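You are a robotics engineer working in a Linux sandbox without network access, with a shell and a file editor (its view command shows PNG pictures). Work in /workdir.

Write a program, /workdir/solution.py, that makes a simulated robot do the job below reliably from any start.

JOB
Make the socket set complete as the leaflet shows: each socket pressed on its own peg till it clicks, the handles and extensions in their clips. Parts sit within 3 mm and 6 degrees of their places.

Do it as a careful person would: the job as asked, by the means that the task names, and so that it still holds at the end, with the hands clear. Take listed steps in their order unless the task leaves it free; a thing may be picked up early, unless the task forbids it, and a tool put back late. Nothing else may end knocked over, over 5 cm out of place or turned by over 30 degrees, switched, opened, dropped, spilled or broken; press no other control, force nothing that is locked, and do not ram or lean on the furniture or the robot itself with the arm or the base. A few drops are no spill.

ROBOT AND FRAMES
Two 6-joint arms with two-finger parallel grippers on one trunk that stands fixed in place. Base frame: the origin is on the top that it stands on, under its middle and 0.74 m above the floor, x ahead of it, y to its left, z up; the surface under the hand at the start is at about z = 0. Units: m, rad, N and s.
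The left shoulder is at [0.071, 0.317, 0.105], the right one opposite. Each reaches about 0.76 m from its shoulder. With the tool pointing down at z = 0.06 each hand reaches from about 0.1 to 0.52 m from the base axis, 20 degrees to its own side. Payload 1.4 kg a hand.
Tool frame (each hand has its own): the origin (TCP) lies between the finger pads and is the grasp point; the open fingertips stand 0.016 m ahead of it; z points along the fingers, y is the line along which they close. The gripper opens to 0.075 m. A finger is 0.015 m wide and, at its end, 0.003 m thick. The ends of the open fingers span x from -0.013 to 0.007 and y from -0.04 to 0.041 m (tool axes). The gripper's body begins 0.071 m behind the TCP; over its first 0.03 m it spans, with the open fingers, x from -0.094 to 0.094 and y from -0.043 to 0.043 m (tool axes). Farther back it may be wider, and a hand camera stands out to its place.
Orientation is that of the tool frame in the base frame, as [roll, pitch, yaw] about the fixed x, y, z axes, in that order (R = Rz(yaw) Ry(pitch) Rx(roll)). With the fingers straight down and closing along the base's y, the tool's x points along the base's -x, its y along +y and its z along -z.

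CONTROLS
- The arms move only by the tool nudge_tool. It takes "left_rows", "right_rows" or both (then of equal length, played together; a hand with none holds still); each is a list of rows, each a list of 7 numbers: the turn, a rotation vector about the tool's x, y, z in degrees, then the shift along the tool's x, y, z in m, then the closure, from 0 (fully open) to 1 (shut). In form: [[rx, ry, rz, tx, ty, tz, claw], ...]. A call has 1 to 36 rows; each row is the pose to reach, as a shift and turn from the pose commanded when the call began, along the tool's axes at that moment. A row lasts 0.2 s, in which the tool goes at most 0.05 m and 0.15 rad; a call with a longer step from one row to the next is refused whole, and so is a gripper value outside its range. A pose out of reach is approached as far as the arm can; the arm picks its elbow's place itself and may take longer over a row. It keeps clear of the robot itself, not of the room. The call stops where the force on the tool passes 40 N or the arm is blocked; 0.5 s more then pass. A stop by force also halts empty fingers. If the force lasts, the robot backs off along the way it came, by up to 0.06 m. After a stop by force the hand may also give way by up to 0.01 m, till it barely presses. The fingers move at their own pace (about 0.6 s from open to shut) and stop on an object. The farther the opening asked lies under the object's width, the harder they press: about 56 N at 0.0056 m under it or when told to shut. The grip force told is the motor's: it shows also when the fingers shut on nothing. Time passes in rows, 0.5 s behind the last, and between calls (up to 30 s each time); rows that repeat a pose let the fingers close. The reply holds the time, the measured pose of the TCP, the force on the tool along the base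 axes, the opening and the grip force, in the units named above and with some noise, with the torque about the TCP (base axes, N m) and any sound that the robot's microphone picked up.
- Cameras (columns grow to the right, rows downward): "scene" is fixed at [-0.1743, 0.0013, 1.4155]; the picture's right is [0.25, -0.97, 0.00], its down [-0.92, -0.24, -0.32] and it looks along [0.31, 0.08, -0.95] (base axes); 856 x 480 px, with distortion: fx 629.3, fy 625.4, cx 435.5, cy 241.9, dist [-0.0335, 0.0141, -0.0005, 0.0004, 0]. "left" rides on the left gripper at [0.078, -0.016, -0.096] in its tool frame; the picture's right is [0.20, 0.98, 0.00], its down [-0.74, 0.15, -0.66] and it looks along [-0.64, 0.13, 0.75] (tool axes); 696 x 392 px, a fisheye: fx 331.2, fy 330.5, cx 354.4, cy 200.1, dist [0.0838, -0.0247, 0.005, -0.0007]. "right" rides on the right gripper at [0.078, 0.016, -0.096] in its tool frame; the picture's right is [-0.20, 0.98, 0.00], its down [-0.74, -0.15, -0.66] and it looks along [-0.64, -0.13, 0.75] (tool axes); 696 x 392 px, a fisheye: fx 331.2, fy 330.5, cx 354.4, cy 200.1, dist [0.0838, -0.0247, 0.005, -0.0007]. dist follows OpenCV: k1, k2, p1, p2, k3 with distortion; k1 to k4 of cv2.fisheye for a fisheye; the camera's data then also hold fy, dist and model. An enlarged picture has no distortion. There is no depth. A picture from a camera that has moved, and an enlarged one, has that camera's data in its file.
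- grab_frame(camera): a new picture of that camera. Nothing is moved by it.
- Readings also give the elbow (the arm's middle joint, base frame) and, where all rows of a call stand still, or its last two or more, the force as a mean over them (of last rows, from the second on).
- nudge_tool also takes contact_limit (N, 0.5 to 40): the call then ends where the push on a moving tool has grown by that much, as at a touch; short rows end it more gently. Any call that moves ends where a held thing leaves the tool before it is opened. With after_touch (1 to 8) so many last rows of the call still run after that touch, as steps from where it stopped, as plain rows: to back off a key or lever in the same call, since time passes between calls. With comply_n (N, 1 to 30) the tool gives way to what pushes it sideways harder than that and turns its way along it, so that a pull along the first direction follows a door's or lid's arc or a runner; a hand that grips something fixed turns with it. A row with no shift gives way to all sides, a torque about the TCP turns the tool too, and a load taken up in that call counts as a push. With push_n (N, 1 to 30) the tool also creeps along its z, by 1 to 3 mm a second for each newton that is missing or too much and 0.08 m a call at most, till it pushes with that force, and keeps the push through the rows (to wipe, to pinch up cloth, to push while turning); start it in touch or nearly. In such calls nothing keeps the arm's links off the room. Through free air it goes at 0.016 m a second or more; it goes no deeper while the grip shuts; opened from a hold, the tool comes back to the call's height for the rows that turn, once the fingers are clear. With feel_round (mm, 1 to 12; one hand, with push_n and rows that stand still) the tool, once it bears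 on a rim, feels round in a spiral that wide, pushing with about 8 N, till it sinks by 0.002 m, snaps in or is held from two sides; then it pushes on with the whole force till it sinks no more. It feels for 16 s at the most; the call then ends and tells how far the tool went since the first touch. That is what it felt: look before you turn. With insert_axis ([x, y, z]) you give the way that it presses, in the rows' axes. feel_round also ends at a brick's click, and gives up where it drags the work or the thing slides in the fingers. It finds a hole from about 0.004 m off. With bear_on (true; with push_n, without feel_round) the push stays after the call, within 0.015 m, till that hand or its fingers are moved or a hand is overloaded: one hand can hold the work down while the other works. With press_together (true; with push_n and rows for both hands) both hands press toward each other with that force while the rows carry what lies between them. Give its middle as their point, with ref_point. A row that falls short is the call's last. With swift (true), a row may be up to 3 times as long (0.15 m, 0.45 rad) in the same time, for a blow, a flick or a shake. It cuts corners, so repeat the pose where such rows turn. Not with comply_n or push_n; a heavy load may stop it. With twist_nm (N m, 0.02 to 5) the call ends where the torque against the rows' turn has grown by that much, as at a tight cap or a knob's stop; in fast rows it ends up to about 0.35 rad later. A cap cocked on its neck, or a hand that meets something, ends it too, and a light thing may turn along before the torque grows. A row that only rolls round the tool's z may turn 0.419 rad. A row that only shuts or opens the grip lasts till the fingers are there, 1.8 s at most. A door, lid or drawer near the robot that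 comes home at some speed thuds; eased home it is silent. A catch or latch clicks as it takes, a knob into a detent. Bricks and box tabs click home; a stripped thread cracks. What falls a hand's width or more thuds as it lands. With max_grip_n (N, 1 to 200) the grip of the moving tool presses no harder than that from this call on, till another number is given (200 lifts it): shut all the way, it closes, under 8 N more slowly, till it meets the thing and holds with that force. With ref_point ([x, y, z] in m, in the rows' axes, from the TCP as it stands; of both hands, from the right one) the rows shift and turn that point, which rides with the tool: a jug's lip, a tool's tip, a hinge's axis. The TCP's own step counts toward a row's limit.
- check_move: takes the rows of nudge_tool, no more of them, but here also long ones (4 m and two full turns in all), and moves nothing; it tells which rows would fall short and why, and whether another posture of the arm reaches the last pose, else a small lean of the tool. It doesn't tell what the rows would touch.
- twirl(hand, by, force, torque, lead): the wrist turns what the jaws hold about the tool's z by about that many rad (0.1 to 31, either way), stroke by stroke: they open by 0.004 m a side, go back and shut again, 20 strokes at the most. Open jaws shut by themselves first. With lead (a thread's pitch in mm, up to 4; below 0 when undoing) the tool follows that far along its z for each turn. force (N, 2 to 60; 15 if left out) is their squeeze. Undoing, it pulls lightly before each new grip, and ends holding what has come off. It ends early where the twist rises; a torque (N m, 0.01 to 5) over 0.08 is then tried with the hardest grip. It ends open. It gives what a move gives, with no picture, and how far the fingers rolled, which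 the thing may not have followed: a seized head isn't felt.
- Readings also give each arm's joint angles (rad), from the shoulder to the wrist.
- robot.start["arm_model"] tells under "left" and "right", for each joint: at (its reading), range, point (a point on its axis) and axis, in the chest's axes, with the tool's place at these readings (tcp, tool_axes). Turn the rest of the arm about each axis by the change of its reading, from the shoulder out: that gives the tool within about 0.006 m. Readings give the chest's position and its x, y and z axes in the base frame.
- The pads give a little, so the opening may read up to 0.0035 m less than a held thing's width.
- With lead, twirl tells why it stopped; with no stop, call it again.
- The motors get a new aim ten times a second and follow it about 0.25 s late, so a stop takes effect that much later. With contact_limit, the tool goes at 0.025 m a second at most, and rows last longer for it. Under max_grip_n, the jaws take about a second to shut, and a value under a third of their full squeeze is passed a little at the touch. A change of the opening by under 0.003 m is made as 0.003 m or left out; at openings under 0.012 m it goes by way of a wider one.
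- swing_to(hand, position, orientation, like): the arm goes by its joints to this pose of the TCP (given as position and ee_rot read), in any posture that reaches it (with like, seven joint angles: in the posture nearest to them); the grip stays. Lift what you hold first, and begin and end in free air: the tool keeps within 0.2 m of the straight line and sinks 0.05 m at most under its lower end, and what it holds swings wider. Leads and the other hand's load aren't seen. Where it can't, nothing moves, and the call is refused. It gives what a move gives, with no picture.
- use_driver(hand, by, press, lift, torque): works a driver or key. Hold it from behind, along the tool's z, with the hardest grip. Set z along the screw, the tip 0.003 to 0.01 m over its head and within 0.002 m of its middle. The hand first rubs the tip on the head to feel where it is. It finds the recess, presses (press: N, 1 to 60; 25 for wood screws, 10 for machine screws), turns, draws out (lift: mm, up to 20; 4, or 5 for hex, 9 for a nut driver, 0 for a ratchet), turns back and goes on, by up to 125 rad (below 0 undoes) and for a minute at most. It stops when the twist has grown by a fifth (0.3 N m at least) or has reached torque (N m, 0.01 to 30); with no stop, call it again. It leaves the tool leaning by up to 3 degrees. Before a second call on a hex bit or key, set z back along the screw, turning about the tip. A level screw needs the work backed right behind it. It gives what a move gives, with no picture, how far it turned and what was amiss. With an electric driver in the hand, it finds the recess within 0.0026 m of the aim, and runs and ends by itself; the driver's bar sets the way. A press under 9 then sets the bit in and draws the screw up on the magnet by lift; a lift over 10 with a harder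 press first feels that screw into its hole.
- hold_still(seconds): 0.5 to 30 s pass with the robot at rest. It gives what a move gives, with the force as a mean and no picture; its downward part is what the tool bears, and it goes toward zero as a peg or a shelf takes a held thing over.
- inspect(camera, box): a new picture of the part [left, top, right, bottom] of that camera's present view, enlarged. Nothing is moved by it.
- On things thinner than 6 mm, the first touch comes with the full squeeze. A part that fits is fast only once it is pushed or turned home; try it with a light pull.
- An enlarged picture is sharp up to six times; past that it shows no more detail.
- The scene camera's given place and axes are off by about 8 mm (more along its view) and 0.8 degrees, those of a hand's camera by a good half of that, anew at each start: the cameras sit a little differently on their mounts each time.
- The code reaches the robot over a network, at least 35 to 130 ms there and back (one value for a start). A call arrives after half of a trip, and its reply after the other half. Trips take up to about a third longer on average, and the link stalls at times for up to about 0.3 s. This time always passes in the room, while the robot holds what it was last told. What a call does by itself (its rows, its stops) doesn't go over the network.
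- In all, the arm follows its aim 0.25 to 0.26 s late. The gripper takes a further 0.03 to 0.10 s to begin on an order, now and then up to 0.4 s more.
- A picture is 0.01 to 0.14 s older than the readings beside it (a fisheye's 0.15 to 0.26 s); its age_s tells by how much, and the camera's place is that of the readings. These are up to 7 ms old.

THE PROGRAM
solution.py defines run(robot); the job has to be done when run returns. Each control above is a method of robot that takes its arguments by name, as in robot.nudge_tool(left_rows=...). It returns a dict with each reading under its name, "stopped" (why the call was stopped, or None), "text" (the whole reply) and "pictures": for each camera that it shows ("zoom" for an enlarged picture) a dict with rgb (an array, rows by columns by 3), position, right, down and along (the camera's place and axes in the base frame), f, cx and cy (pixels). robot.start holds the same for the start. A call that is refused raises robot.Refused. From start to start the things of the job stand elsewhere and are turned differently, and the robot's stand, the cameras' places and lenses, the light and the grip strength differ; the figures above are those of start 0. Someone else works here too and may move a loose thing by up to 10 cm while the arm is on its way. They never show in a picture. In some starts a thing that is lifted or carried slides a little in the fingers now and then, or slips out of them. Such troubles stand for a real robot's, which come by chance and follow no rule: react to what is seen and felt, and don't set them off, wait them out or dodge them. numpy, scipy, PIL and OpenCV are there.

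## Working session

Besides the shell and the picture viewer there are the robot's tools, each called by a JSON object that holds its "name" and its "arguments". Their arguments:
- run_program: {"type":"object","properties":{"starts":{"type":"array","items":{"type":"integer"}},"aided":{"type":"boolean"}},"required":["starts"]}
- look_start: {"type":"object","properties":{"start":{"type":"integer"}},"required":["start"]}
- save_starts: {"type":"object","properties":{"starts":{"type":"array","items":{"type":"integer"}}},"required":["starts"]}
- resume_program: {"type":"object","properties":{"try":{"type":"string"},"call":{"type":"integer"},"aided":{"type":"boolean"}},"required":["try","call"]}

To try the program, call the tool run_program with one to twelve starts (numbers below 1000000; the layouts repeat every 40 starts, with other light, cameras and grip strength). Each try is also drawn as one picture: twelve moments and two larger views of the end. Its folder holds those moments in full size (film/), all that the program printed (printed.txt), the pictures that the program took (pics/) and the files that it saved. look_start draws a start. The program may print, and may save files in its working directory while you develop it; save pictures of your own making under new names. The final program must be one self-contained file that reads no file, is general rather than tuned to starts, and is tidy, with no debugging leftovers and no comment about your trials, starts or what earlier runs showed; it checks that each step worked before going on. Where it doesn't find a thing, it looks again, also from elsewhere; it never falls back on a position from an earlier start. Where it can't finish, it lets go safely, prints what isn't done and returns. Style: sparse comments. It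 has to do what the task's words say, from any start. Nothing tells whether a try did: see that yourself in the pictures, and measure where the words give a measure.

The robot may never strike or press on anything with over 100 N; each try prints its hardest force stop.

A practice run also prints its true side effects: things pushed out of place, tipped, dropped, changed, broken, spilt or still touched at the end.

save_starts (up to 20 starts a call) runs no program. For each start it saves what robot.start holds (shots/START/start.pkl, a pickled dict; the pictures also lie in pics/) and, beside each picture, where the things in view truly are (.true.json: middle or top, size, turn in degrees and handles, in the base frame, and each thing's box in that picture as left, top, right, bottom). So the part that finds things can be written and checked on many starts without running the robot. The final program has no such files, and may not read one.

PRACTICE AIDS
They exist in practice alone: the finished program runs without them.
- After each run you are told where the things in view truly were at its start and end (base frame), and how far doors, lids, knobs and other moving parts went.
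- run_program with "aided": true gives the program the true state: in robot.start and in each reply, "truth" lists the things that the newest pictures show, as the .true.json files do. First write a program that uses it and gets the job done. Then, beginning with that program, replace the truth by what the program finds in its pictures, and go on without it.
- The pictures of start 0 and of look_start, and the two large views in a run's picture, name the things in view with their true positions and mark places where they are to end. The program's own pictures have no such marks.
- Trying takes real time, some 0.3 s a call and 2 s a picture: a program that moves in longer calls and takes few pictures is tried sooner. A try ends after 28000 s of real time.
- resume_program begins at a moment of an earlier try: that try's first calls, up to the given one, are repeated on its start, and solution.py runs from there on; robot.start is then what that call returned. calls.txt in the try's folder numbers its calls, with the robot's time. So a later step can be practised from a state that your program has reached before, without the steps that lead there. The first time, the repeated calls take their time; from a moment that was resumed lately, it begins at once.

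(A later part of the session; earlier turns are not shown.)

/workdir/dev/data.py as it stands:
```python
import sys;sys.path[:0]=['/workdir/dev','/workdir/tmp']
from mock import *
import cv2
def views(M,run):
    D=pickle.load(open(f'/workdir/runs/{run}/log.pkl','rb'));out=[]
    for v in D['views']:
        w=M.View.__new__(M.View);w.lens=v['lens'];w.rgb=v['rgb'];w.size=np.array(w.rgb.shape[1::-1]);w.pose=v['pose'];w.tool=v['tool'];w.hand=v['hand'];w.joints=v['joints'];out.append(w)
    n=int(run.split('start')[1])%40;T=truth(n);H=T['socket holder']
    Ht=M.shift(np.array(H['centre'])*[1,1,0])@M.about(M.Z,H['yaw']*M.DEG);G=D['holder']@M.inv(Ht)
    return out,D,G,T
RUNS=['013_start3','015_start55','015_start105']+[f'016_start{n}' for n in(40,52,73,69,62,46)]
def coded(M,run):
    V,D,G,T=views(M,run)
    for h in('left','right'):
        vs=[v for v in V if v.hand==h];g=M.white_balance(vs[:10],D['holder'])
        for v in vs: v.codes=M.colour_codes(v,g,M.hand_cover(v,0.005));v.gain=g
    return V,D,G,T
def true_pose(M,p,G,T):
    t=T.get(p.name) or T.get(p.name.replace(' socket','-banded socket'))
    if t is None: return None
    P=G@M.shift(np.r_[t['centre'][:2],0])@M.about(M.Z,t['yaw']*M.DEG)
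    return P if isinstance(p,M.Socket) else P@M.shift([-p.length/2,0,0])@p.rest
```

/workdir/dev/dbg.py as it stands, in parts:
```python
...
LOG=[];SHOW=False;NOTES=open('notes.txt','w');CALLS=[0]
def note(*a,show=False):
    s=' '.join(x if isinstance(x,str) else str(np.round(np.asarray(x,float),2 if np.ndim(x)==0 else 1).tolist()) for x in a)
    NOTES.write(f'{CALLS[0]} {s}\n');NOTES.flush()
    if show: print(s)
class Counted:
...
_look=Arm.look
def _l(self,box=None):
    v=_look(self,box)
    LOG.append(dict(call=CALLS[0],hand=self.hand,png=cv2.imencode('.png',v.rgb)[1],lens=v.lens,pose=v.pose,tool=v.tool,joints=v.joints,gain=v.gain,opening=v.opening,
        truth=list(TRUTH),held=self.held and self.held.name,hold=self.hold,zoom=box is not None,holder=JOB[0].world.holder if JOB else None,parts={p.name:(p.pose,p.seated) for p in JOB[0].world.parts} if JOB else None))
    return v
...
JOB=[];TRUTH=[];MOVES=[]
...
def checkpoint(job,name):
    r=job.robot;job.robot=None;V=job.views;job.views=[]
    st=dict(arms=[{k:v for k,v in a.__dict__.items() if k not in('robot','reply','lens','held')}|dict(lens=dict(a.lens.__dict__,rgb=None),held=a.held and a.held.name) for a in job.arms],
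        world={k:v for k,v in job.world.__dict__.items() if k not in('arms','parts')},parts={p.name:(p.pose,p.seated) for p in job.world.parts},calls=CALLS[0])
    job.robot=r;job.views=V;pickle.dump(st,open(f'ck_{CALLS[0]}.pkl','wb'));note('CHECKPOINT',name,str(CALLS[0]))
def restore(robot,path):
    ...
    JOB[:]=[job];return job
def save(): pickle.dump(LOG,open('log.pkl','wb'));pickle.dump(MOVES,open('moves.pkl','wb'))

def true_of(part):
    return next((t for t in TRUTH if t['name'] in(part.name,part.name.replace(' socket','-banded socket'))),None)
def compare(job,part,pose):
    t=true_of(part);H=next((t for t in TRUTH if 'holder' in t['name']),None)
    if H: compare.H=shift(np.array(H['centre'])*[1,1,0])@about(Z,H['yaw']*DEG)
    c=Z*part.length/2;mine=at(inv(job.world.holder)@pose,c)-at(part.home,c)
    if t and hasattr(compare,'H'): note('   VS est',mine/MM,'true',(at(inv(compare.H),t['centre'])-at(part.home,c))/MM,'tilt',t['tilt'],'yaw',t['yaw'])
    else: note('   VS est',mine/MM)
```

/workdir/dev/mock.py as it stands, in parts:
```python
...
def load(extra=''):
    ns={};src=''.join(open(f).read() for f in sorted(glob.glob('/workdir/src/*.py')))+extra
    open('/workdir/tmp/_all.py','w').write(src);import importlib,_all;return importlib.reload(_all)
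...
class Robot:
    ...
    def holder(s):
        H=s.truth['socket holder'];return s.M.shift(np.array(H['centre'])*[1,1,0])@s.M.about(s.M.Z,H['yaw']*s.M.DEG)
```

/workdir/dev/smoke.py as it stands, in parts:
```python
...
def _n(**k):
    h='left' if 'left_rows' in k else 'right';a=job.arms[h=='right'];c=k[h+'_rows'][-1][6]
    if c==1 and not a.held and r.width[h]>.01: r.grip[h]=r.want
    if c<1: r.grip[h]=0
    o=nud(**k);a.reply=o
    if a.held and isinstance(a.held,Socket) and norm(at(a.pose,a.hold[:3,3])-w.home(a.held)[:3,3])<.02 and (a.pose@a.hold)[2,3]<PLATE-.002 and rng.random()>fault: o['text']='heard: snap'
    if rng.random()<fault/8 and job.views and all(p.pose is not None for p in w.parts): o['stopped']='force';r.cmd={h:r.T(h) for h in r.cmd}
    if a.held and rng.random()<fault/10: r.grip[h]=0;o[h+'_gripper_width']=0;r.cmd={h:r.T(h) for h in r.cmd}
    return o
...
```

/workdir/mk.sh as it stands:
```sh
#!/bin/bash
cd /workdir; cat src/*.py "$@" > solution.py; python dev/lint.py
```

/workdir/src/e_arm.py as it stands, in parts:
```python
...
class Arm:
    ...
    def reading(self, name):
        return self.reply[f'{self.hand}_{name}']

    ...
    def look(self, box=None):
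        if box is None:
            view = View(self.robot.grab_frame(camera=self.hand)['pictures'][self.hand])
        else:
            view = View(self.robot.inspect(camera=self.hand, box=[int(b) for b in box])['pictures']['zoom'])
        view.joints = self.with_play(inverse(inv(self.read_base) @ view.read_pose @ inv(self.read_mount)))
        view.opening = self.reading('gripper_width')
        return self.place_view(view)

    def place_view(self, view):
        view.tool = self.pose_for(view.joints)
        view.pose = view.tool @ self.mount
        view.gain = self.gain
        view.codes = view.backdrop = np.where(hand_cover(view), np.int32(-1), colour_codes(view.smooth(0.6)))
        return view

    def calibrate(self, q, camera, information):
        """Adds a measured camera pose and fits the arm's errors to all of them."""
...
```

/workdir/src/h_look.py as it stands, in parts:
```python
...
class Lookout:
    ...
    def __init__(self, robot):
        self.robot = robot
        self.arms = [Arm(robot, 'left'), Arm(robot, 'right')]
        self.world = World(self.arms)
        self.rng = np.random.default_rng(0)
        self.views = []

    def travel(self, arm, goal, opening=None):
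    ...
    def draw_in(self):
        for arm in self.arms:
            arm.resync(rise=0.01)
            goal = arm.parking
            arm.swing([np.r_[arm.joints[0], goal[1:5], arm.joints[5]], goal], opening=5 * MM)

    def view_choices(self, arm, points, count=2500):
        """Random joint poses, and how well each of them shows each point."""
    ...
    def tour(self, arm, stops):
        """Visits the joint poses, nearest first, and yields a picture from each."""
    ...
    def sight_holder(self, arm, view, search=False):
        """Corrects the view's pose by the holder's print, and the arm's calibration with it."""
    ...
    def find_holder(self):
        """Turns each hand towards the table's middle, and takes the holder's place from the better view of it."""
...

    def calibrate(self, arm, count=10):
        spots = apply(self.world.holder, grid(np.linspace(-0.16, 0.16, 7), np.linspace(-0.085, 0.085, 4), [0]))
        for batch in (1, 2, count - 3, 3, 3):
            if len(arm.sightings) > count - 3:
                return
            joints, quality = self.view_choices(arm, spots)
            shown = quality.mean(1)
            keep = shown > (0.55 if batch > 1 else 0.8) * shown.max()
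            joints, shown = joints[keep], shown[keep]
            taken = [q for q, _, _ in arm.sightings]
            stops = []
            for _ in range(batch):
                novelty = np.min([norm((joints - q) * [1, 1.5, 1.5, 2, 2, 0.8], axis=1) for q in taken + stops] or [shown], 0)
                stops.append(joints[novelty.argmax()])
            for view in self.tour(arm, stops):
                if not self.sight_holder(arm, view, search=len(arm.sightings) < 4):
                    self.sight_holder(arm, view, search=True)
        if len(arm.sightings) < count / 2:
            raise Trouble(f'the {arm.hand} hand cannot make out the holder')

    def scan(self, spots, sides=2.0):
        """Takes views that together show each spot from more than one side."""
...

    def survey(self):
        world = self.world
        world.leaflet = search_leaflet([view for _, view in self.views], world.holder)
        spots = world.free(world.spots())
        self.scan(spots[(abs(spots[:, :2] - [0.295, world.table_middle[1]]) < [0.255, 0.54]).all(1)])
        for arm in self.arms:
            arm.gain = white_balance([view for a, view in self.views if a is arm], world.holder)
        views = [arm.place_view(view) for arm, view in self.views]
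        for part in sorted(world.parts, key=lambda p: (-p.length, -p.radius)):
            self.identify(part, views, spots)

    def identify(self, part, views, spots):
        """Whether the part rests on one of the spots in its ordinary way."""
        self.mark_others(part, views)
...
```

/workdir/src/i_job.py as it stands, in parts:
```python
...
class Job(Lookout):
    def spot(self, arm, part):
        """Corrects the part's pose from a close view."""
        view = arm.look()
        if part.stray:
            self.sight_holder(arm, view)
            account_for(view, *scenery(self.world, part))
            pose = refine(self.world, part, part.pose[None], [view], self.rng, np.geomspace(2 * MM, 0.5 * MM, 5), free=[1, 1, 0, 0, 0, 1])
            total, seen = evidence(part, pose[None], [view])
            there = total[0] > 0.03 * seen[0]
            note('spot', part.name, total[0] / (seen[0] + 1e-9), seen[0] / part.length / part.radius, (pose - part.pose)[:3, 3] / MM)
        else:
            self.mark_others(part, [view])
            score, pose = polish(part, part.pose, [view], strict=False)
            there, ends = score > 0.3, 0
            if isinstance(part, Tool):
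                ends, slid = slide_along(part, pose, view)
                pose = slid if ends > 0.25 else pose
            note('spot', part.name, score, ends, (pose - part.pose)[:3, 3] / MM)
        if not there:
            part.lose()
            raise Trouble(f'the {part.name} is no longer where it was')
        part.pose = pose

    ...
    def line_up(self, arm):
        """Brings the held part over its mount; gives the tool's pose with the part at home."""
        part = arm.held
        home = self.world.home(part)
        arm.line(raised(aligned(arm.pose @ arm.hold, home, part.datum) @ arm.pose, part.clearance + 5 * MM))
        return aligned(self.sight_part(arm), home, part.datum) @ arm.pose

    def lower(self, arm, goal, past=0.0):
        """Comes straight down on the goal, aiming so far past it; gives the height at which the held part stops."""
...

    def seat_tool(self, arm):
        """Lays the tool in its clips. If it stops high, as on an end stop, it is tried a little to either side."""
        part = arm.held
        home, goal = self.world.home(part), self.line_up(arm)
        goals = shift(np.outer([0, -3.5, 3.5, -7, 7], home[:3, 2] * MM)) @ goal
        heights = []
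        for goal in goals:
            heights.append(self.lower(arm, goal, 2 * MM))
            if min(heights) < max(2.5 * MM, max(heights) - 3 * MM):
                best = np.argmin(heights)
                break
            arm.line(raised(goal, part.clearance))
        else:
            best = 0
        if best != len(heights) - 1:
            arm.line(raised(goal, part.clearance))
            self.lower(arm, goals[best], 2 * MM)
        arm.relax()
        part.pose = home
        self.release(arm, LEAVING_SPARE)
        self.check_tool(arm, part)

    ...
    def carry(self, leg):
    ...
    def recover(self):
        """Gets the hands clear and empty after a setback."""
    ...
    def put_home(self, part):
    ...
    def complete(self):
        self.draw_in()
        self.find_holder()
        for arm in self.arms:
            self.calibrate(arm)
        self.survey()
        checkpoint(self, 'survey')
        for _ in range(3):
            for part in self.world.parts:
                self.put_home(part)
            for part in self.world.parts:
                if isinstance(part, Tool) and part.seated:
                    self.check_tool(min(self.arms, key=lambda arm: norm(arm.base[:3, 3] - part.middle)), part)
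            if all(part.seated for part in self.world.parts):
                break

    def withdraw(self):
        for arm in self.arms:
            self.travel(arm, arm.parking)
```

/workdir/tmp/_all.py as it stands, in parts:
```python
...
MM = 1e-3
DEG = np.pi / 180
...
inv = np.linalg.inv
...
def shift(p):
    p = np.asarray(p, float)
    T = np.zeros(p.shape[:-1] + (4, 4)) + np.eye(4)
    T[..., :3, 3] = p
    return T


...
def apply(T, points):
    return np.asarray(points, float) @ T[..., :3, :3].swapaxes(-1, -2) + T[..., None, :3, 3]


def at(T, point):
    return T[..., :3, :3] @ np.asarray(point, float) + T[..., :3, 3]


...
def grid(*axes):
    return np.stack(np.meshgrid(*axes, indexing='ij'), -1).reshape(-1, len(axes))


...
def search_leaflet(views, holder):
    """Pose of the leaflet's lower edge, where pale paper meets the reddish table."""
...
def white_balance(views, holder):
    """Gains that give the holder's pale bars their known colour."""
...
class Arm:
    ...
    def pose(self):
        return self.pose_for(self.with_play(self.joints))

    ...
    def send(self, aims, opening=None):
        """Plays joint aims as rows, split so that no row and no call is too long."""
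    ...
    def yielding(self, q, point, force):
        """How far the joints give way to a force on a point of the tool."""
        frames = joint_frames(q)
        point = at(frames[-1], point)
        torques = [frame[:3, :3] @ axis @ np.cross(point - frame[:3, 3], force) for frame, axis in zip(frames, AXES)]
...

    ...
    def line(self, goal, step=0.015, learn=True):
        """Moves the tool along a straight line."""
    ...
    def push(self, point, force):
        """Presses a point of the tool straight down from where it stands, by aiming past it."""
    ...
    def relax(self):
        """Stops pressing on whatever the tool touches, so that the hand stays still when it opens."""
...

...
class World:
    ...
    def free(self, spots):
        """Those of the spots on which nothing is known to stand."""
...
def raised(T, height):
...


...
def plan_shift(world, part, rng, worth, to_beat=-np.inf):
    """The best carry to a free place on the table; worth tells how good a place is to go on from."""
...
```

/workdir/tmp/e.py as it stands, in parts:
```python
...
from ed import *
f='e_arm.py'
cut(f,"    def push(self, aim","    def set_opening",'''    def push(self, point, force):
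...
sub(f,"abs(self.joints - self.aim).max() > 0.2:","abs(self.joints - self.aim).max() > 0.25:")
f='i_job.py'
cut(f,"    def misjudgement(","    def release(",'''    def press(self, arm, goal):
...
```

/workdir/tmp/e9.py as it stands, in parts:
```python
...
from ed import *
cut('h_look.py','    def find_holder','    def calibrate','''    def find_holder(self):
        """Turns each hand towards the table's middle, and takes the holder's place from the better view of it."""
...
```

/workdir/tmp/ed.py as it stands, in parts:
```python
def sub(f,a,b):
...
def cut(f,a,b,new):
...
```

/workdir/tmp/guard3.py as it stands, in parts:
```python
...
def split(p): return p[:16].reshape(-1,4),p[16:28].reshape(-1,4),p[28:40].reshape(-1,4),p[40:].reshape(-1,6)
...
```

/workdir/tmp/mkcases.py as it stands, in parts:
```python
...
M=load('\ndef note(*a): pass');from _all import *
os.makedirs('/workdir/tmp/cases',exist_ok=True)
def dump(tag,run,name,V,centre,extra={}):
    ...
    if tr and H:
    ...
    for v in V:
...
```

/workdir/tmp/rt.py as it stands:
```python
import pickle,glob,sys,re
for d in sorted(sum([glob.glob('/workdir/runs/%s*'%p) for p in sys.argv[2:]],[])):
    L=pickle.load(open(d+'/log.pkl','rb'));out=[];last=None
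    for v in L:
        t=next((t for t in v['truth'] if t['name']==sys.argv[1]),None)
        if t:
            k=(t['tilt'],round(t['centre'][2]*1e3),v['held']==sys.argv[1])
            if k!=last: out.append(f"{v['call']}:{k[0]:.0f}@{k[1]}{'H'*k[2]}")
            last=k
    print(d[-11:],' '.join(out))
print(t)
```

```bash
cd /workdir; cat > tmp/e1.py <<'EOF'
import sys;sys.path[:0]=['/workdir/tmp']
from ed import *
sub('h_look.py',"        self.views = []\n","")
sub('h_look.py',"""            view = arm.look()
            self.views.append((arm, view))
            yield view
""","""            yield arm.look()
""")
cut('h_look.py',"    def calibrate(self, arm, count=10):","            joints, quality = self.view_choices(arm, spots)",'''    def calibrate(self, arm, count=10):
        """Sights the holder from postures that differ widely, and gives the views."""
        spots = apply(self.world.holder, grid(np.linspace(-0.16, 0.16, 7), np.linspace(-0.085, 0.085, 4), [0]))
        views = []
        for batch in (1, 2, count - 3, 3, 3):
            if len(arm.sightings) > count - 3:
                break
''')
sub('h_look.py',"""            for view in self.tour(arm, stops):
                if not self.sight_holder(arm, view, search=len""","""            for view in self.tour(arm, stops):
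                views.append(view)
                if not self.sight_holder(arm, view, search=len""")
sub('h_look.py',"""cannot make out the holder')
""","""cannot make out the holder')
        return views
""")
cut('h_look.py',"    def survey(self):","        for part in sorted(world.parts",'''    def survey(self):
        """Finds the holder, the leaflet and the parts."""
        world = self.world
        self.draw_in()
        self.find_holder()
        views = [view for arm in self.arms for view in self.calibrate(arm)]
        world.leaflet = search_leaflet(views, world.holder)
        spots = world.free(world.spots())
        views += self.scan(spots[(abs(spots[:, :2] - [0.295, world.table_middle[1]]) < [0.255, 0.54]).all(1)])
        for arm in self.arms:
            arm.gain = white_balance([view for view in views if view.arm is arm], world.holder)
        views = [view.arm.place_view(view) for view in views]
''')
sub('e_arm.py',"        view.opening = self.reading('gripper_width')\n","        view.arm, view.opening = self, self.reading('gripper_width')\n")
sub('i_job.py',"""        self.draw_in()
        self.find_holder()
        for arm in self.arms:
            self.calibrate(arm)
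        self.survey()
""","""        self.survey()
""")
sub('/workdir/dev/dbg.py',"r=job.robot;job.robot=None;V=job.views;job.views=[]","r=job.robot;job.robot=None")
sub('/workdir/dev/dbg.py',"job.robot=r;job.views=V;","job.robot=r;")
sub('/workdir/dev/smoke.py',"and job.views and","and w.leaflet is not None and")
sub('/workdir/dev/dbg.py',"LOG.append(dict(call=CALLS[0],hand=self.hand,png=cv2.imencode('.png',v.rgb)[1],","cv2.imwrite(f'v_{CALLS[0]}.png',v.rgb,[cv2.IMWRITE_PNG_COMPRESSION,1])\n    LOG.append(dict(call=CALLS[0],hand=self.hand,png=f'{os.path.basename(os.getcwd())}/v_{CALLS[0]}.png',")
EOF
cat dev/logs.py dev/drops.py tmp/mkcases.py; ls runs/042_start50/pics | head -5; ls runs/042_start50/pics | wc -l; du -sh runs; df -h /workdir | tail -1
```

```text
import sys;sys.path[:0]=['/workdir/dev']
from data import *
def logviews(M,run,first=0,calls=None):
    out=[]
    for d in pickle.load(open(f'/workdir/runs/{run}/log.pkl','rb')):
        if d['call']<first or (calls and d['call'] not in calls): continue
        v=M.View.__new__(M.View);v.__dict__.update(d);v.rgb=cv2.imdecode(d['png'],1);v.size=np.array(v.rgb.shape[1::-1])
        v.codes=v.backdrop=np.where(M.hand_cover(v),-1,M.colour_codes(v.smooth(0.6)));out.append(v)
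    return out
def part(M,name): return next(p for p in M.make_parts() if p.name==name)
def sheet(ims,cols,w,h=None):
    h=h or w;o=[]
    for im in ims:
        s=min(w/im.shape[1],h/im.shape[0]);im=cv2.resize(im,None,fx=s,fy=s,interpolation=cv2.INTER_AREA if s<1 else cv2.INTER_CUBIC)[:h,:w];o.append(np.pad(im,((0,h-im.shape[0]),(0,w-im.shape[1]),(0,0))))
    o+=[o[0]*0]*(-len(o)%cols);cv2.imwrite('/workdir/tmp/a.png',np.vstack([np.hstack(o[i:i+cols]) for i in range(0,len(o),cols)])[...,::-1])
def dots(im,px,col,r=1):
    for p in px: cv2.circle(im,(int(p[0]*16),int(p[1]*16)),int(r*16),col,-1,cv2.LINE_AA,4)
def offline(M,run,ck):
    st=pickle.load(open(f'/workdir/runs/{run}/ck_{ck}.pkl','rb'));job=M.Job(Robot(M,int(run.split('start')[1])%40))
    for a,d in zip(job.arms,st['arms']):
        l=a.lens;a.__dict__.update(d);a.lens=l;a.held=None
    job.world.__dict__.update(st['world'])
    for p in job.world.parts: p.pose,p.seated=st['parts'][p.name][:2]
    return job
import sys,re,glob;sys.path[:0]=['/workdir/dev']
from logs import *
def cases(prefix):
    out=[]
    for d in sorted(glob.glob('/workdir/runs/%s*'%prefix)):
        for l in open(d+'/notes.txt'):
            m=re.match(r'(\d+) DROP (.*) \[(.*)\]',l)
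            if m: cur=dict(run=d.split('/')[-1],a=int(m[1]),name=m[2],at=np.array(eval(m[3]))/1e3)
            if 'DROPEND' in l: cur['b']=int(l.split()[0]);out.append(cur)
    return out
def case_views(M,c): return logviews(M,c['run'],calls=range(c['a']+1,c['b']+1))
def case_job(M,c,V):
    ck=min(int(f.split('_')[-1][:-4]) for f in glob.glob(f'/workdir/runs/{c["run"]}/ck_*'));job=offline(M,c['run'],ck)
    for p in job.world.parts: p.pose,p.seated=V[0].parts[p.name]
    return job
def crop(v,p,half,size=240):
    """Undistorted crop looking at p."""
    z=(p-v.eye)/np.linalg.norm(p-v.eye);x=np.cross(z,[0,0,1.]);x/=np.linalg.norm(x);y=np.cross(z,x)
    g=np.linspace(-half,half,size);P=p+g[None,:,None]*x+g[:,None,None]*y;px=v.project(P).astype(np.float32)
    im=cv2.remap(np.clip(v.rgb*v.gain,0,255).astype(np.uint8),px[...,0],px[...,1],cv2.INTER_CUBIC)
    def proj(Q):
        d=Q-v.eye;d=d/(d@z)[...,None]*np.linalg.norm(p-v.eye);return (np.stack([d@x,d@y],-1)/half+1)*(size-1)/2
    return im,proj
"""Collects the finds of runs as small cases: views, world, truth."""
from sys import path,argv;path[:0]=['/workdir/dev']
from drops import *;import os,json
M=load('\ndef note(*a): pass');from _all import *
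os.makedirs('/workdir/tmp/cases',exist_ok=True)
def dump(tag,run,name,V,centre,extra={}):
    tr=next((t for t in V[-1].truth if t['name'] in(name,name.replace(' socket','-banded socket'))),None);H=next((t for v in V[::-1] for t in v.truth if 'holder' in t['name']),None);true=None
    if tr and H:
        A=V[0].holder@inv(shift(np.array(H['centre'])*[1,1,0])@about(Z,H['yaw']*DEG));true=(at(A,tr['centre']),tr['tilt'],tr['yaw'])
    for v in V:
        for k in('rgb','codes','backdrop','truth'): del v.__dict__[k]
    V[0].parts.update(extra);pickle.dump(dict(run=run,name=name,V=[v.__dict__ for v in V],at=centre,true=true),open(f'/workdir/tmp/cases/{tag}.pkl','wb'))
if argv[1]=='041':
    C=cases('041');found=pickle.load(open('/workdir/tmp/found_041.pkl','rb'))
    for i,c in enumerate(C):
        V=case_views(M,c);ex={C[j]['name']:(found[j][1],False) for j in range(i) if C[j]['run']==c['run'] and j!=28 and V[0].parts[C[j]['name']][0] is None}
        dump(f'a{i:02d}',c['run'],c['name'],V,c['at'],ex)
else:
  for d in sorted(glob.glob(f'/workdir/runs/{argv[1]}*')):
    if not os.path.exists(d+'/log.pkl'): continue
    run=d.split('/')[-1];L=[re.sub(' +',' ',l.strip()) for l in open(d+'/notes.txt')];start=0;seeks=[]
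    for l in L+['9999 LEG']:
        c,_,t=l.partition(' ');c=int(c)
        if t.startswith('seek'): seeks.append((c,t[5:t.index(' [')],eval('['+t.split('] [')[1]+']')))
        elif t.startswith(('LEG','TROUBLE','CHECKPOINT','check','width','NO WAY')):
            if seeks:
                s=seeks[min(1,len(seeks)-1)];s=s if s[0]-seeks[0][0]<16 else seeks[0]
                V=[v for v in logviews(M,run,calls=range(start,s[0]+1)) if not v.zoom and not v.held and v.parts[s[1]][0] is None]
                if V: dump(f'{run[1:3]}_{run[-2:]}_{s[0]:04d}',run,s[1],V,np.array(seeks[0][2])*MM)
            seeks=[];start=c
000_left.json
000_left.png
000_right.json
000_right.png
000_scene.json
680
6.1G	runs
/dev/vda        252G  8.2G   73G  11% /
```

```bash
cd /workdir; python - <<'EOF'
s=open('tmp/e1.py').read()
s=s[:s.index("sub('/workdir/dev/dbg.py',\"LOG.append")]
open('tmp/e1.py','w').write(s)
EOF
python tmp/e1.py; python - <<'EOF'
import sys;sys.path[:0]=['/workdir/tmp']
from ed import *
D='/workdir/dev/dbg.py'
sub(D,"    v=_look(self,box)\n    LOG.append(","    v=_look(self,box);flush()\n    LOG.append(")
sub(D,"def save(): pickle.dump(LOG,open('log.pkl','wb'));pickle.dump(MOVES,open('moves.pkl','wb'))","""def flush():
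    with open('log.pkl','ab') as f:
        while LOG: pickle.dump([LOG.pop(0)],f)
def save():
    import resource;flush();pickle.dump(MOVES,open('moves.pkl','wb'));note('RSS',resource.getrusage(0).ru_maxrss/1e3)""")
sub('/workdir/dev/logs.py',"def logviews(","""def readlog(run):
    f=open(f'/workdir/runs/{run}/log.pkl','rb')
    while True:
        try: yield from pickle.load(f)
        except (EOFError,pickle.UnpicklingError): return
def logviews(""")
sub('/workdir/dev/logs.py',"pickle.load(open(f'/workdir/runs/{run}/log.pkl','rb')):","readlog(run):")
sub('/workdir/tmp/rt.py',"import pickle,glob,sys,re","import pickle,glob,sys,re;sys.path[:0]=['/workdir/dev']\nfrom logs import readlog")
sub('/workdir/tmp/rt.py',"pickle.load(open(d+'/log.pkl','rb'))","readlog(d.split('/')[-1])")
sub('i_job.py',"""        arm.relax()
        part.pose = home
""","""        self.bed(arm)
        part.pose = home
""")
sub('i_job.py',"    def seat_tool(self, arm):",'''    def bed(self, arm):
        """Presses the held tool to the bottom of its clips, lest it roll there when it is let go."""
        arm.push(at(arm.hold, Z * arm.held.datum), 10)
        arm.relax()

    def seat_tool(self, arm):''')
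EOF
cat > dev/x5.py <<'EOF'
class Lab(Job):
    def state(self,arm,tag):
        part=arm.held;home=self.world.home(part);T=inv(self.world.holder)@arm.pose@arm.hold
        note(tag,(at(T,Z*part.datum)-at(part.home,Z*part.datum))/MM,T[2,2]/DEG,T[1,2]/DEG,T[1,0]/DEG)
    def bed(self,arm):
        part=arm.held;p=at(arm.hold,Z*part.datum);self.state(arm,'B0');v=self.variant
        arm.push(p,(8,14,14,20)[v]);self.state(arm,'B1')
        if v==2:
            aim=arm.aim;q=arm.joints;side=self.world.holder[:3,1]
            arm.send([aim+arm.yielding(q,p,side*f) for f in(4,4,-4,-4,2,2,0,0)]);self.state(arm,'B2')
        arm.relax();self.state(arm,'B3')
    def seat_tool(self,arm):
        part=arm.held
        if 'ratchet' not in part.name:
            home,goal=self.world.home(part),self.line_up(arm)
            for off in self.rng2.permutation([-5,-2.5,2.5,5])[:3]+self.rng2.uniform(-1,1,3):
                g=shift(home[:3,2]*off*MM)@goal;self.lower(arm,g,2*MM);note('TRIAL',part.name,off);self.state(arm,'T0')
                arm.push(at(arm.hold,Z*part.datum),8);self.state(arm,'T1');arm.look();compare(self,part,arm.pose@arm.hold)
                arm.relax();arm.line(raised(g,part.clearance))
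        Job.seat_tool(self,arm)
def run(robot):
    t=time.time();robot=Counted(robot)
    try:
        job=Lab(robot);JOB[:]=[job];w=job.world
        seed=int(abs(robot.start['left_position'][1])*1e4)+7;job.rng2=np.random.default_rng(seed)
        job.survey();S,R,P,L=w.parts[16:]
        for k,part in enumerate([R,S,R,P,R,L,R,R,S,R,P,R,L,R]):
            job.variant=(seed+sum(p is R for p in [R,S,R,P,R,L,R,R,S,R,P,R,L,R][:k]))%4
            job.put_home(part)
            if not part.seated: continue
            arm=min(job.arms,key=lambda a:-abs(a.joints-a.parking).max())
            if part is R:
                a=true_of(R);robot.hold_still(seconds=30);robot.hold_still(seconds=30);arm.look();b=true_of(R);note('ROLL',job.variant,a['tilt'] if a else -1,b['tilt'] if b else -1)
            if CALLS[0]>850: break
            try:
                leg=plan_shift(w,part,job.rng,lambda pose:10)
                if leg.part: part.seated=False;job.spot=lambda *a:None;job.carry(leg)
            except Trouble as e: note('TROUBLE',str(e));job.recover()
            job.__dict__.pop('spot',None)
        job.withdraw()
    except Exception: print(traceback.format_exc()[-420:])
    save();print('real',round(time.time()-t),'calls',CALLS[0])
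EOF
./mk.sh dev/dbg.py dev/x5.py; timeout 500 python dev/smoke.py 3 0.05 ratchet,short,grey
```

```text
CALL 2047 Job.seat_tool(self, arm)
unused: ['.complete', 'SHOW']
left ['grey socket'] calls 1640 114 s Counter({'TROUBLE the grey socket does not click home': 9, 'TROUBLE the right arm stopped: force': 5, 'TROUBLE something slipped out of the right han': 3, 'TROUBLE the grey socket is no longer where it ': 1})
```

```bash
cd /workdir; sed -i 's/w.home(a.held)\[:3,3\])<.02 and/w.home(a.held)[:3,3])<.06 and/' dev/smoke.py
```

```text
(no output)
```

{"name": "run_program", "arguments": {"starts": [44,46,50,52,55,58], "aided": true}}

```text
start 44: the program ran to its end; ended at 3118 s after 1500 calls; force stops 1, the hardest at 40 N; side effects: none; picture: runs/043_start44/film.png
truly, at the start (base frame, m): socket holder middle [0.287, 0.199, 0.018], turned -90.0 degrees; ratchet handle middle [0.438, 0.655, 0.017], turned 8.0 degrees; short extension middle [0.351, -0.189, 0.01], turned -91.0 degrees; long extension middle [0.272, -0.29, 0.009], turned 3.0 degrees; spinner handle middle [0.525, 0.398, 0.013], turned -125.0 degrees; red-banded socket middle [0.153, 0.443, 0.021], turned -99.0 degrees; orange-banded socket middle [0.123, -0.104, 0.021], turned -15.0 degrees; yellow-banded socket middle [0.217, 0.42, 0.021], turned 84.0 degrees; green-banded socket middle [0.285, -0.112, 0.021], turned 61.0 degrees; teal-banded socket middle [0.473, 0.53, 0.019], turned -158.0 degrees; blue-banded socket middle [0.125, -0.004, 0.019], turned -62.0 degrees; purple-banded socket middle [0.278, 0.61, 0.019], turned -45.0 degrees; pink-banded socket middle [0.391, -0.029, 0.019], turned 137.0 degrees; brown-banded socket middle [0.159, 0.518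, 0.019], turned -44.0 degrees; white-banded socket middle [0.21, -0.085, 0.019], turned -34.0 degrees; black-banded socket middle [0.308, 0.543, 0.019], turned 126.0 degrees
truly, at the end (base frame, m): socket holder middle [0.272, 0.204, 0.018], turned -92.0 degrees; ratchet handle middle [0.232, 0.259, 0.028], turned -92.0 degrees; short extension middle [0.23, 0.081, 0.031], turned -92.0 degrees; long extension middle [0.156, 0.623, 0.009], turned 15.0 degrees; spinner handle middle [0.265, 0.131, 0.025], turned -92.0 degrees; red-banded socket middle [0.153, 0.443, 0.021], turned -99.0 degrees; orange-banded socket middle [0.123, -0.104, 0.021], turned -15.0 degrees; yellow-banded socket middle [0.217, 0.421, 0.021], turned 84.0 degrees; green-banded socket middle [0.285, -0.112, 0.021], turned 61.0 degrees; teal-banded socket middle [0.473, 0.53, 0.019], turned -158.0 degrees; blue-banded socket middle [0.146, -0.037, 0.019], turned -64.0 degrees; purple-banded socket middle [0.278, 0.61, 0.019], turned -45.0 degrees; pink-banded socket middle [0.391, -0.029, 0.019], turned 137.0 degrees; brown-banded socket middle [0.06, 0.539, 0.011], turned -129.0 degrees; white-banded socket middle [0.21, -0.085, 0.019], turned -34.0 degrees; black-banded socket middle [0.298, 0.55, 0.019], turned 123.0 degrees
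ows': table.tolist()})
    ~~~~~~~~~~~~^^^^^^^^^^^^^^^^^^^^^^^^^^^^^^^^^^^^^^^^^^^^^^^^^^^^^^^
  File "solution.py", line 786, in command
    self.reply = getattr(self.robot, control)(**arguments)
                 ~~~~~~~~~~~~~~~~~~~~~~~~~~~~^^^^^^^^^^^^^
  File "solution.py", line 1978, in f
    if CALLS[0]>1500: raise SystemError('call cap')
                      ^^^^^^^^^^^^^^^^^^^^^^^^^^^^^
SystemError: call cap

real 1997 calls 1501

start 46: the program ran to its end; ended at 2245 s after 933 calls; force stops 0; side effects: none; picture: runs/043_start46/film.png
truly, at the start (base frame, m): socket holder middle [0.353, -0.017, 0.018], turned -93.0 degrees; ratchet handle middle [0.414, 0.456, 0.017], turned 12.0 degrees; short extension middle [0.451, -0.349, 0.01], turned -57.0 degrees; long extension middle [0.21, -0.444, 0.009], turned 8.0 degrees; spinner handle middle [0.449, 0.3, 0.013], turned -96.0 degrees; red-banded socket middle [0.193, 0.221, 0.021], turned -60.0 degrees; orange-banded socket middle [0.156, -0.382, 0.021], turned -2.0 degrees; yellow-banded socket middle [0.291, 0.296, 0.021], turned 80.0 degrees; green-banded socket middle [0.291, -0.317, 0.021], turned 68.0 degrees; teal-banded socket middle [0.38, 0.349, 0.019], turned -125.0 degrees; blue-banded socket middle [0.168, -0.15, 0.019], turned -51.0 degrees; purple-banded socket middle [0.214, 0.371, 0.019], turned -35.0 degrees; pink-banded socket middle [0.359, -0.252, 0.019], turned 167.0 degrees; brown-banded socket middle [0.239, 0.303, 0.019], turned -62.0 degrees; white-banded socket middle [0.186, -0.215, 0.019], turned -38.0 degrees; black-banded socket middle [0.36, 0.292, 0.019], turned 93.0 degrees
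truly, at the end (base frame, m): socket holder middle [0.352, -0.017, 0.018], turned -93.0 degrees; ratchet handle middle [0.318, 0.04, 0.036], turned -93.0 degrees; short extension middle [0.307, -0.138, 0.031], turned -94.0 degrees; long extension middle [0.449, -0.309, 0.009], turned -167.0 degrees; spinner handle middle [0.135, 0.029, 0.013], turned -62.0 degrees; red-banded socket middle [0.193, 0.221, 0.021], turned -60.0 degrees; orange-banded socket middle [0.156, -0.382, 0.021], turned -2.0 degrees; yellow-banded socket middle [0.291, 0.296, 0.021], turned 80.0 degrees; green-banded socket middle [0.291, -0.317, 0.021], turned 68.0 degrees; teal-banded socket middle [0.38, 0.349, 0.019], turned -125.0 degrees; blue-banded socket middle [0.168, -0.15, 0.019], turned -51.0 degrees; purple-banded socket middle [0.214, 0.371, 0.019], turned -35.0 degrees; pink-banded socket middle [0.359, -0.252, 0.019], turned 167.0 degrees; brown-banded socket middle [0.239, 0.303, 0.019], turned -62.0 degrees; white-banded socket middle [0.186, -0.215, 0.019], turned -38.0 degrees; black-banded socket middle [0.36, 0.292, 0.019], turned 93.0 degrees
real 1223 calls 933

start 50: the program ran to its end; ended at 1799 s after 907 calls; force stops 0; side effects: none; picture: runs/043_start50/film.png
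truly, at the start (base frame, m): socket holder middle [0.345, -0.118, 0.018], turned -94.0 degrees; ratchet handle middle [0.271, 0.369, 0.017], turned 4.0 degrees; short extension middle [0.481, -0.387, 0.01], turned -59.0 degrees; long extension middle [0.316, -0.581, 0.009], turned -13.0 degrees; spinner handle middle [0.419, 0.203, 0.013], turned -78.0 degrees; red-banded socket middle [0.126, 0.002, 0.021], turned -100.0 degrees; orange-banded socket middle [0.15, -0.39, 0.021], turned -39.0 degrees; yellow-banded socket middle [0.149, 0.126, 0.021], turned 43.0 degrees; green-banded socket middle [0.289, -0.422, 0.021], turned 58.0 degrees; teal-banded socket middle [0.332, 0.248, 0.019], turned -161.0 degrees; blue-banded socket middle [0.217, -0.362, 0.019], turned -97.0 degrees; purple-banded socket middle [0.225, 0.302, 0.019], turned 23.0 degrees; pink-banded socket middle [0.41, -0.377, 0.019], turned 167.0 degrees; brown-banded socket middle [0.343, 0.2, 0.019], turned -14.0 degrees; white-banded socket middle [0.228, -0.419, 0.019], turned -55.0 degrees; black-banded socket middle [0.309, 0.299, 0.019], turned 118.0 degrees
truly, at the end (base frame, m): socket holder middle [0.345, -0.118, 0.018], turned -94.0 degrees; ratchet handle middle [0.168, -0.159, 0.017], turned -99.0 degrees; short extension middle [0.299, -0.237, 0.031], turned -94.0 degrees; long extension middle [0.267, -0.025, 0.031], turned -94.0 degrees; spinner handle middle [0.377, -0.478, 0.013], turned -167.0 degrees; red-banded socket middle [0.126, 0.002, 0.021], turned -100.0 degrees; orange-banded socket middle [0.15, -0.39, 0.021], turned -39.0 degrees; yellow-banded socket middle [0.149, 0.126, 0.021], turned 43.0 degrees; green-banded socket middle [0.289, -0.422, 0.021],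 turned 58.0 degrees; teal-banded socket middle [0.332, 0.248, 0.019], turned -161.0 degrees; blue-banded socket middle [0.217, -0.362, 0.019], turned -97.0 degrees; purple-banded socket middle [0.225, 0.302, 0.019], turned 23.0 degrees; pink-banded socket middle [0.41, -0.377, 0.019], turned 167.0 degrees; brown-banded socket middle [0.343, 0.2, 0.019], turned -14.0 degrees; white-banded socket middle [0.228, -0.419, 0.019], turned -55.0 degrees; black-banded socket middle [0.309, 0.299, 0.019], turned 118.0 degrees
real 1199 calls 907

start 52: the program ran to its end; ended at 2116 s after 963 calls; force stops 0; side effects: none; picture: runs/043_start52/film.png
truly, at the start (base frame, m): socket holder middle [0.288, 0.084, 0.018], turned -87.0 degrees; ratchet handle middle [0.264, 0.569, 0.017], turned 1.0 degrees; short extension middle [0.348, -0.236, 0.01], turned -82.0 degrees; long extension middle [0.319, -0.367, 0.009], turned -16.0 degrees; spinner handle middle [0.401, 0.398, 0.013], turned -90.0 degrees; red-banded socket middle [0.153, 0.314, 0.021], turned -91.0 degrees; orange-banded socket middle [0.175, -0.294, 0.021], turned -22.0 degrees; yellow-banded socket middle [0.276, 0.388, 0.021], turned 103.0 degrees; green-banded socket middle [0.287, -0.234, 0.021], turned 74.0 degrees; teal-banded socket middle [0.335, 0.473, 0.019], turned -135.0 degrees; blue-banded socket middle [0.083, -0.076, 0.019], turned -67.0 degrees; purple-banded socket middle [0.152, 0.418, 0.019], turned 9.0 degrees; pink-banded socket middle [0.39, -0.149, 0.019], turned 156.0 degrees; brown-banded socket middle [0.218, 0.399, 0.019], turned -54.0 degrees; white-banded socket middle [0.133, -0.156, 0.019], turned -71.0 degrees; black-banded socket middle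 [0.219, 0.472, 0.019], turned 74.0 degrees
truly, at the end (base frame, m): socket holder middle [0.288, 0.084, 0.018], turned -87.0 degrees; ratchet handle middle [0.177, 0.525, 0.017], turned 27.0 degrees; short extension middle [0.258, -0.041, 0.031], turned -87.0 degrees; long extension middle [0.147, 0.016, 0.009], turned -89.0 degrees; spinner handle middle [0.209, -0.01, 0.031], turned -87.0 degrees; red-banded socket middle [0.153, 0.314, 0.021], turned -91.0 degrees; orange-banded socket middle [0.175, -0.294, 0.021], turned -22.0 degrees; yellow-banded socket middle [0.276, 0.388, 0.021], turned 103.0 degrees; green-banded socket middle [0.287, -0.234, 0.021], turned 74.0 degrees; teal-banded socket middle [0.335, 0.473, 0.019], turned -135.0 degrees; blue-banded socket middle [0.083, -0.076, 0.019], turned -67.0 degrees; purple-banded socket middle [0.152, 0.418, 0.019], turned 9.0 degrees; pink-banded socket middle [0.39, -0.149, 0.019], turned 156.0 degrees; brown-banded socket middle [0.218, 0.399, 0.019], turned -54.0 degrees; white-banded socket middle [0.133, -0.156, 0.019], turned -71.0 degrees; black-banded socket middle [0.219, 0.472, 0.019], turned 74.0 degrees
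real 1255 calls 963

start 55: the program ran to its end; ended at 2632 s after 1235 calls; force stops 0; side effects: none; picture: runs/043_start55/film.png
truly, at the start (base frame, m): socket holder middle [0.276, -0.224, 0.018], turned -85.0 degrees; ratchet handle middle [0.245, 0.243, 0.017], turned -13.0 degrees; short extension middle [0.355, -0.583, 0.01], turned -83.0 degrees; long extension middle [0.323, -0.666, 0.009], turned -1.0 degrees; spinner handle middle [0.513, 0.058, 0.013], turned -115.0 degrees; red-banded socket middle [0.152, 0.02, 0.021], turned -71.0 degrees; orange-banded socket middle [0.096, -0.535, 0.021], turned 28.0 degrees; yellow-banded socket middle [0.279, 0.099, 0.021], turned 68.0 degrees; green-banded socket middle [0.3, -0.523, 0.021], turned 75.0 degrees; teal-banded socket middle [0.342, 0.152, 0.019], turned -137.0 degrees; blue-banded socket middle [0.168, -0.483, 0.019], turned -103.0 degrees; purple-banded socket middle [0.156, 0.088, 0.019], turned 19.0 degrees; pink-banded socket middle [0.368, -0.457, 0.019], turned -177.0 degrees; brown-banded socket middle [0.08, -0.038, 0.019], turned -12.0 degrees; white-banded socket middle [0.161, -0.533, 0.019], turned -72.0 degrees; black-banded socket middle [0.281, 0.161, 0.019], turned 118.0 degrees
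truly, at the end (base frame, m): socket holder middle [0.277, -0.224, 0.018], turned -85.0 degrees; ratchet handle middle [0.106, -0.671, 0.017], turned -57.0 degrees; short extension middle [0.249, -0.35, 0.031], turned -85.0 degrees; long extension middle [0.229, -0.654, 0.009], turned 128.0 degrees; spinner handle middle [0.415, -0.588, 0.013], turned 12.0 degrees; red-banded socket middle [0.152, 0.02, 0.021], turned -71.0 degrees; orange-banded socket middle [0.096, -0.535, 0.021], turned 28.0 degrees; yellow-banded socket middle [0.279, 0.099, 0.021], turned 68.0 degrees; green-banded socket middle [0.3, -0.523, 0.021], turned 75.0 degrees; teal-banded socket middle [0.342, 0.152, 0.019], turned -137.0 degrees; blue-banded socket middle [0.168, -0.483, 0.019], turned -103.0 degrees; purple-banded socket middle [0.156, 0.088, 0.019], turned 19.0 degrees; pink-banded socket middle [0.368, -0.457, 0.019], turned -177.0 degrees; brown-banded socket middle [0.08, -0.038, 0.019], turned -12.0 degrees; white-banded socket middle [0.161, -0.533, 0.019], turned -72.0 degrees; black-banded socket middle [0.281, 0.161, 0.019], turned 118.0 degrees
real 1594 calls 1235

start 58: the program ran to its end; ended at 1946 s after 859 calls; force stops 0; side effects: none; picture: runs/043_start58/film.png
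truly, at the start (base frame, m): socket holder middle [0.289, 0.184, 0.018], turned -99.0 degrees; ratchet handle middle [0.281, 0.671, 0.017], turned -11.0 degrees; short extension middle [0.365, -0.179, 0.01], turned -84.0 degrees; long extension middle [0.199, -0.261, 0.009], turned -2.0 degrees; spinner handle middle [0.432, 0.512, 0.013], turned -96.0 degrees; red-banded socket middle [0.154, 0.427, 0.021], turned -91.0 degrees; orange-banded socket middle [0.143, -0.193, 0.021], turned 8.0 degrees; yellow-banded socket middle [0.294, 0.487, 0.021], turned 66.0 degrees; green-banded socket middle [0.288, -0.134, 0.021], turned 71.0 degrees; teal-banded socket middle [0.367, 0.556, 0.019], turned -137.0 degrees; blue-banded socket middle [0.2, -0.065, 0.019], turned -76.0 degrees; purple-banded socket middle [0.087, 0.446, 0.019], turned -42.0 degrees; pink-banded socket middle [0.331, -0.058, 0.019], turned 175.0 degrees; brown-banded socket middle [0.197, 0.52, 0.019], turned -49.0 degrees; white-banded socket middle [0.109, -0.015, 0.019], turned -56.0 degrees; black-banded socket middle [0.227, 0.436, 0.019], turned 123.0 degrees
truly, at the end (base frame, m): socket holder middle [0.288, 0.184, 0.018], turned -99.0 degrees; ratchet handle middle [0.175, 0.602, 0.017], turned 25.0 degrees; short extension middle [0.231, 0.068, 0.031], turned -100.0 degrees; long extension middle [0.427, 0.619, 0.009], turned 176.0 degrees; spinner handle middle [0.192, 0.112, 0.031], turned -100.0 degrees; red-banded socket middle [0.154, 0.427, 0.021], turned -91.0 degrees; orange-banded socket middle [0.143, -0.193, 0.021], turned 8.0 degrees; yellow-banded socket middle [0.294, 0.487, 0.021], turned 66.0 degrees; green-banded socket middle [0.288, -0.134, 0.021], turned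 71.0 degrees; teal-banded socket middle [0.367, 0.556, 0.019], turned -137.0 degrees; blue-banded socket middle [0.2, -0.065, 0.019], turned -76.0 degrees; purple-banded socket middle [0.087, 0.446, 0.019], turned -42.0 degrees; pink-banded socket middle [0.331, -0.058, 0.019], turned 175.0 degrees; brown-banded socket middle [0.261, 0.576, 0.019], turned -67.0 degrees; white-banded socket middle [0.109, -0.015, 0.019], turned -56.0 degrees; black-banded socket middle [0.227, 0.436, 0.019], turned 123.0 degrees
real 1135 calls 859
```

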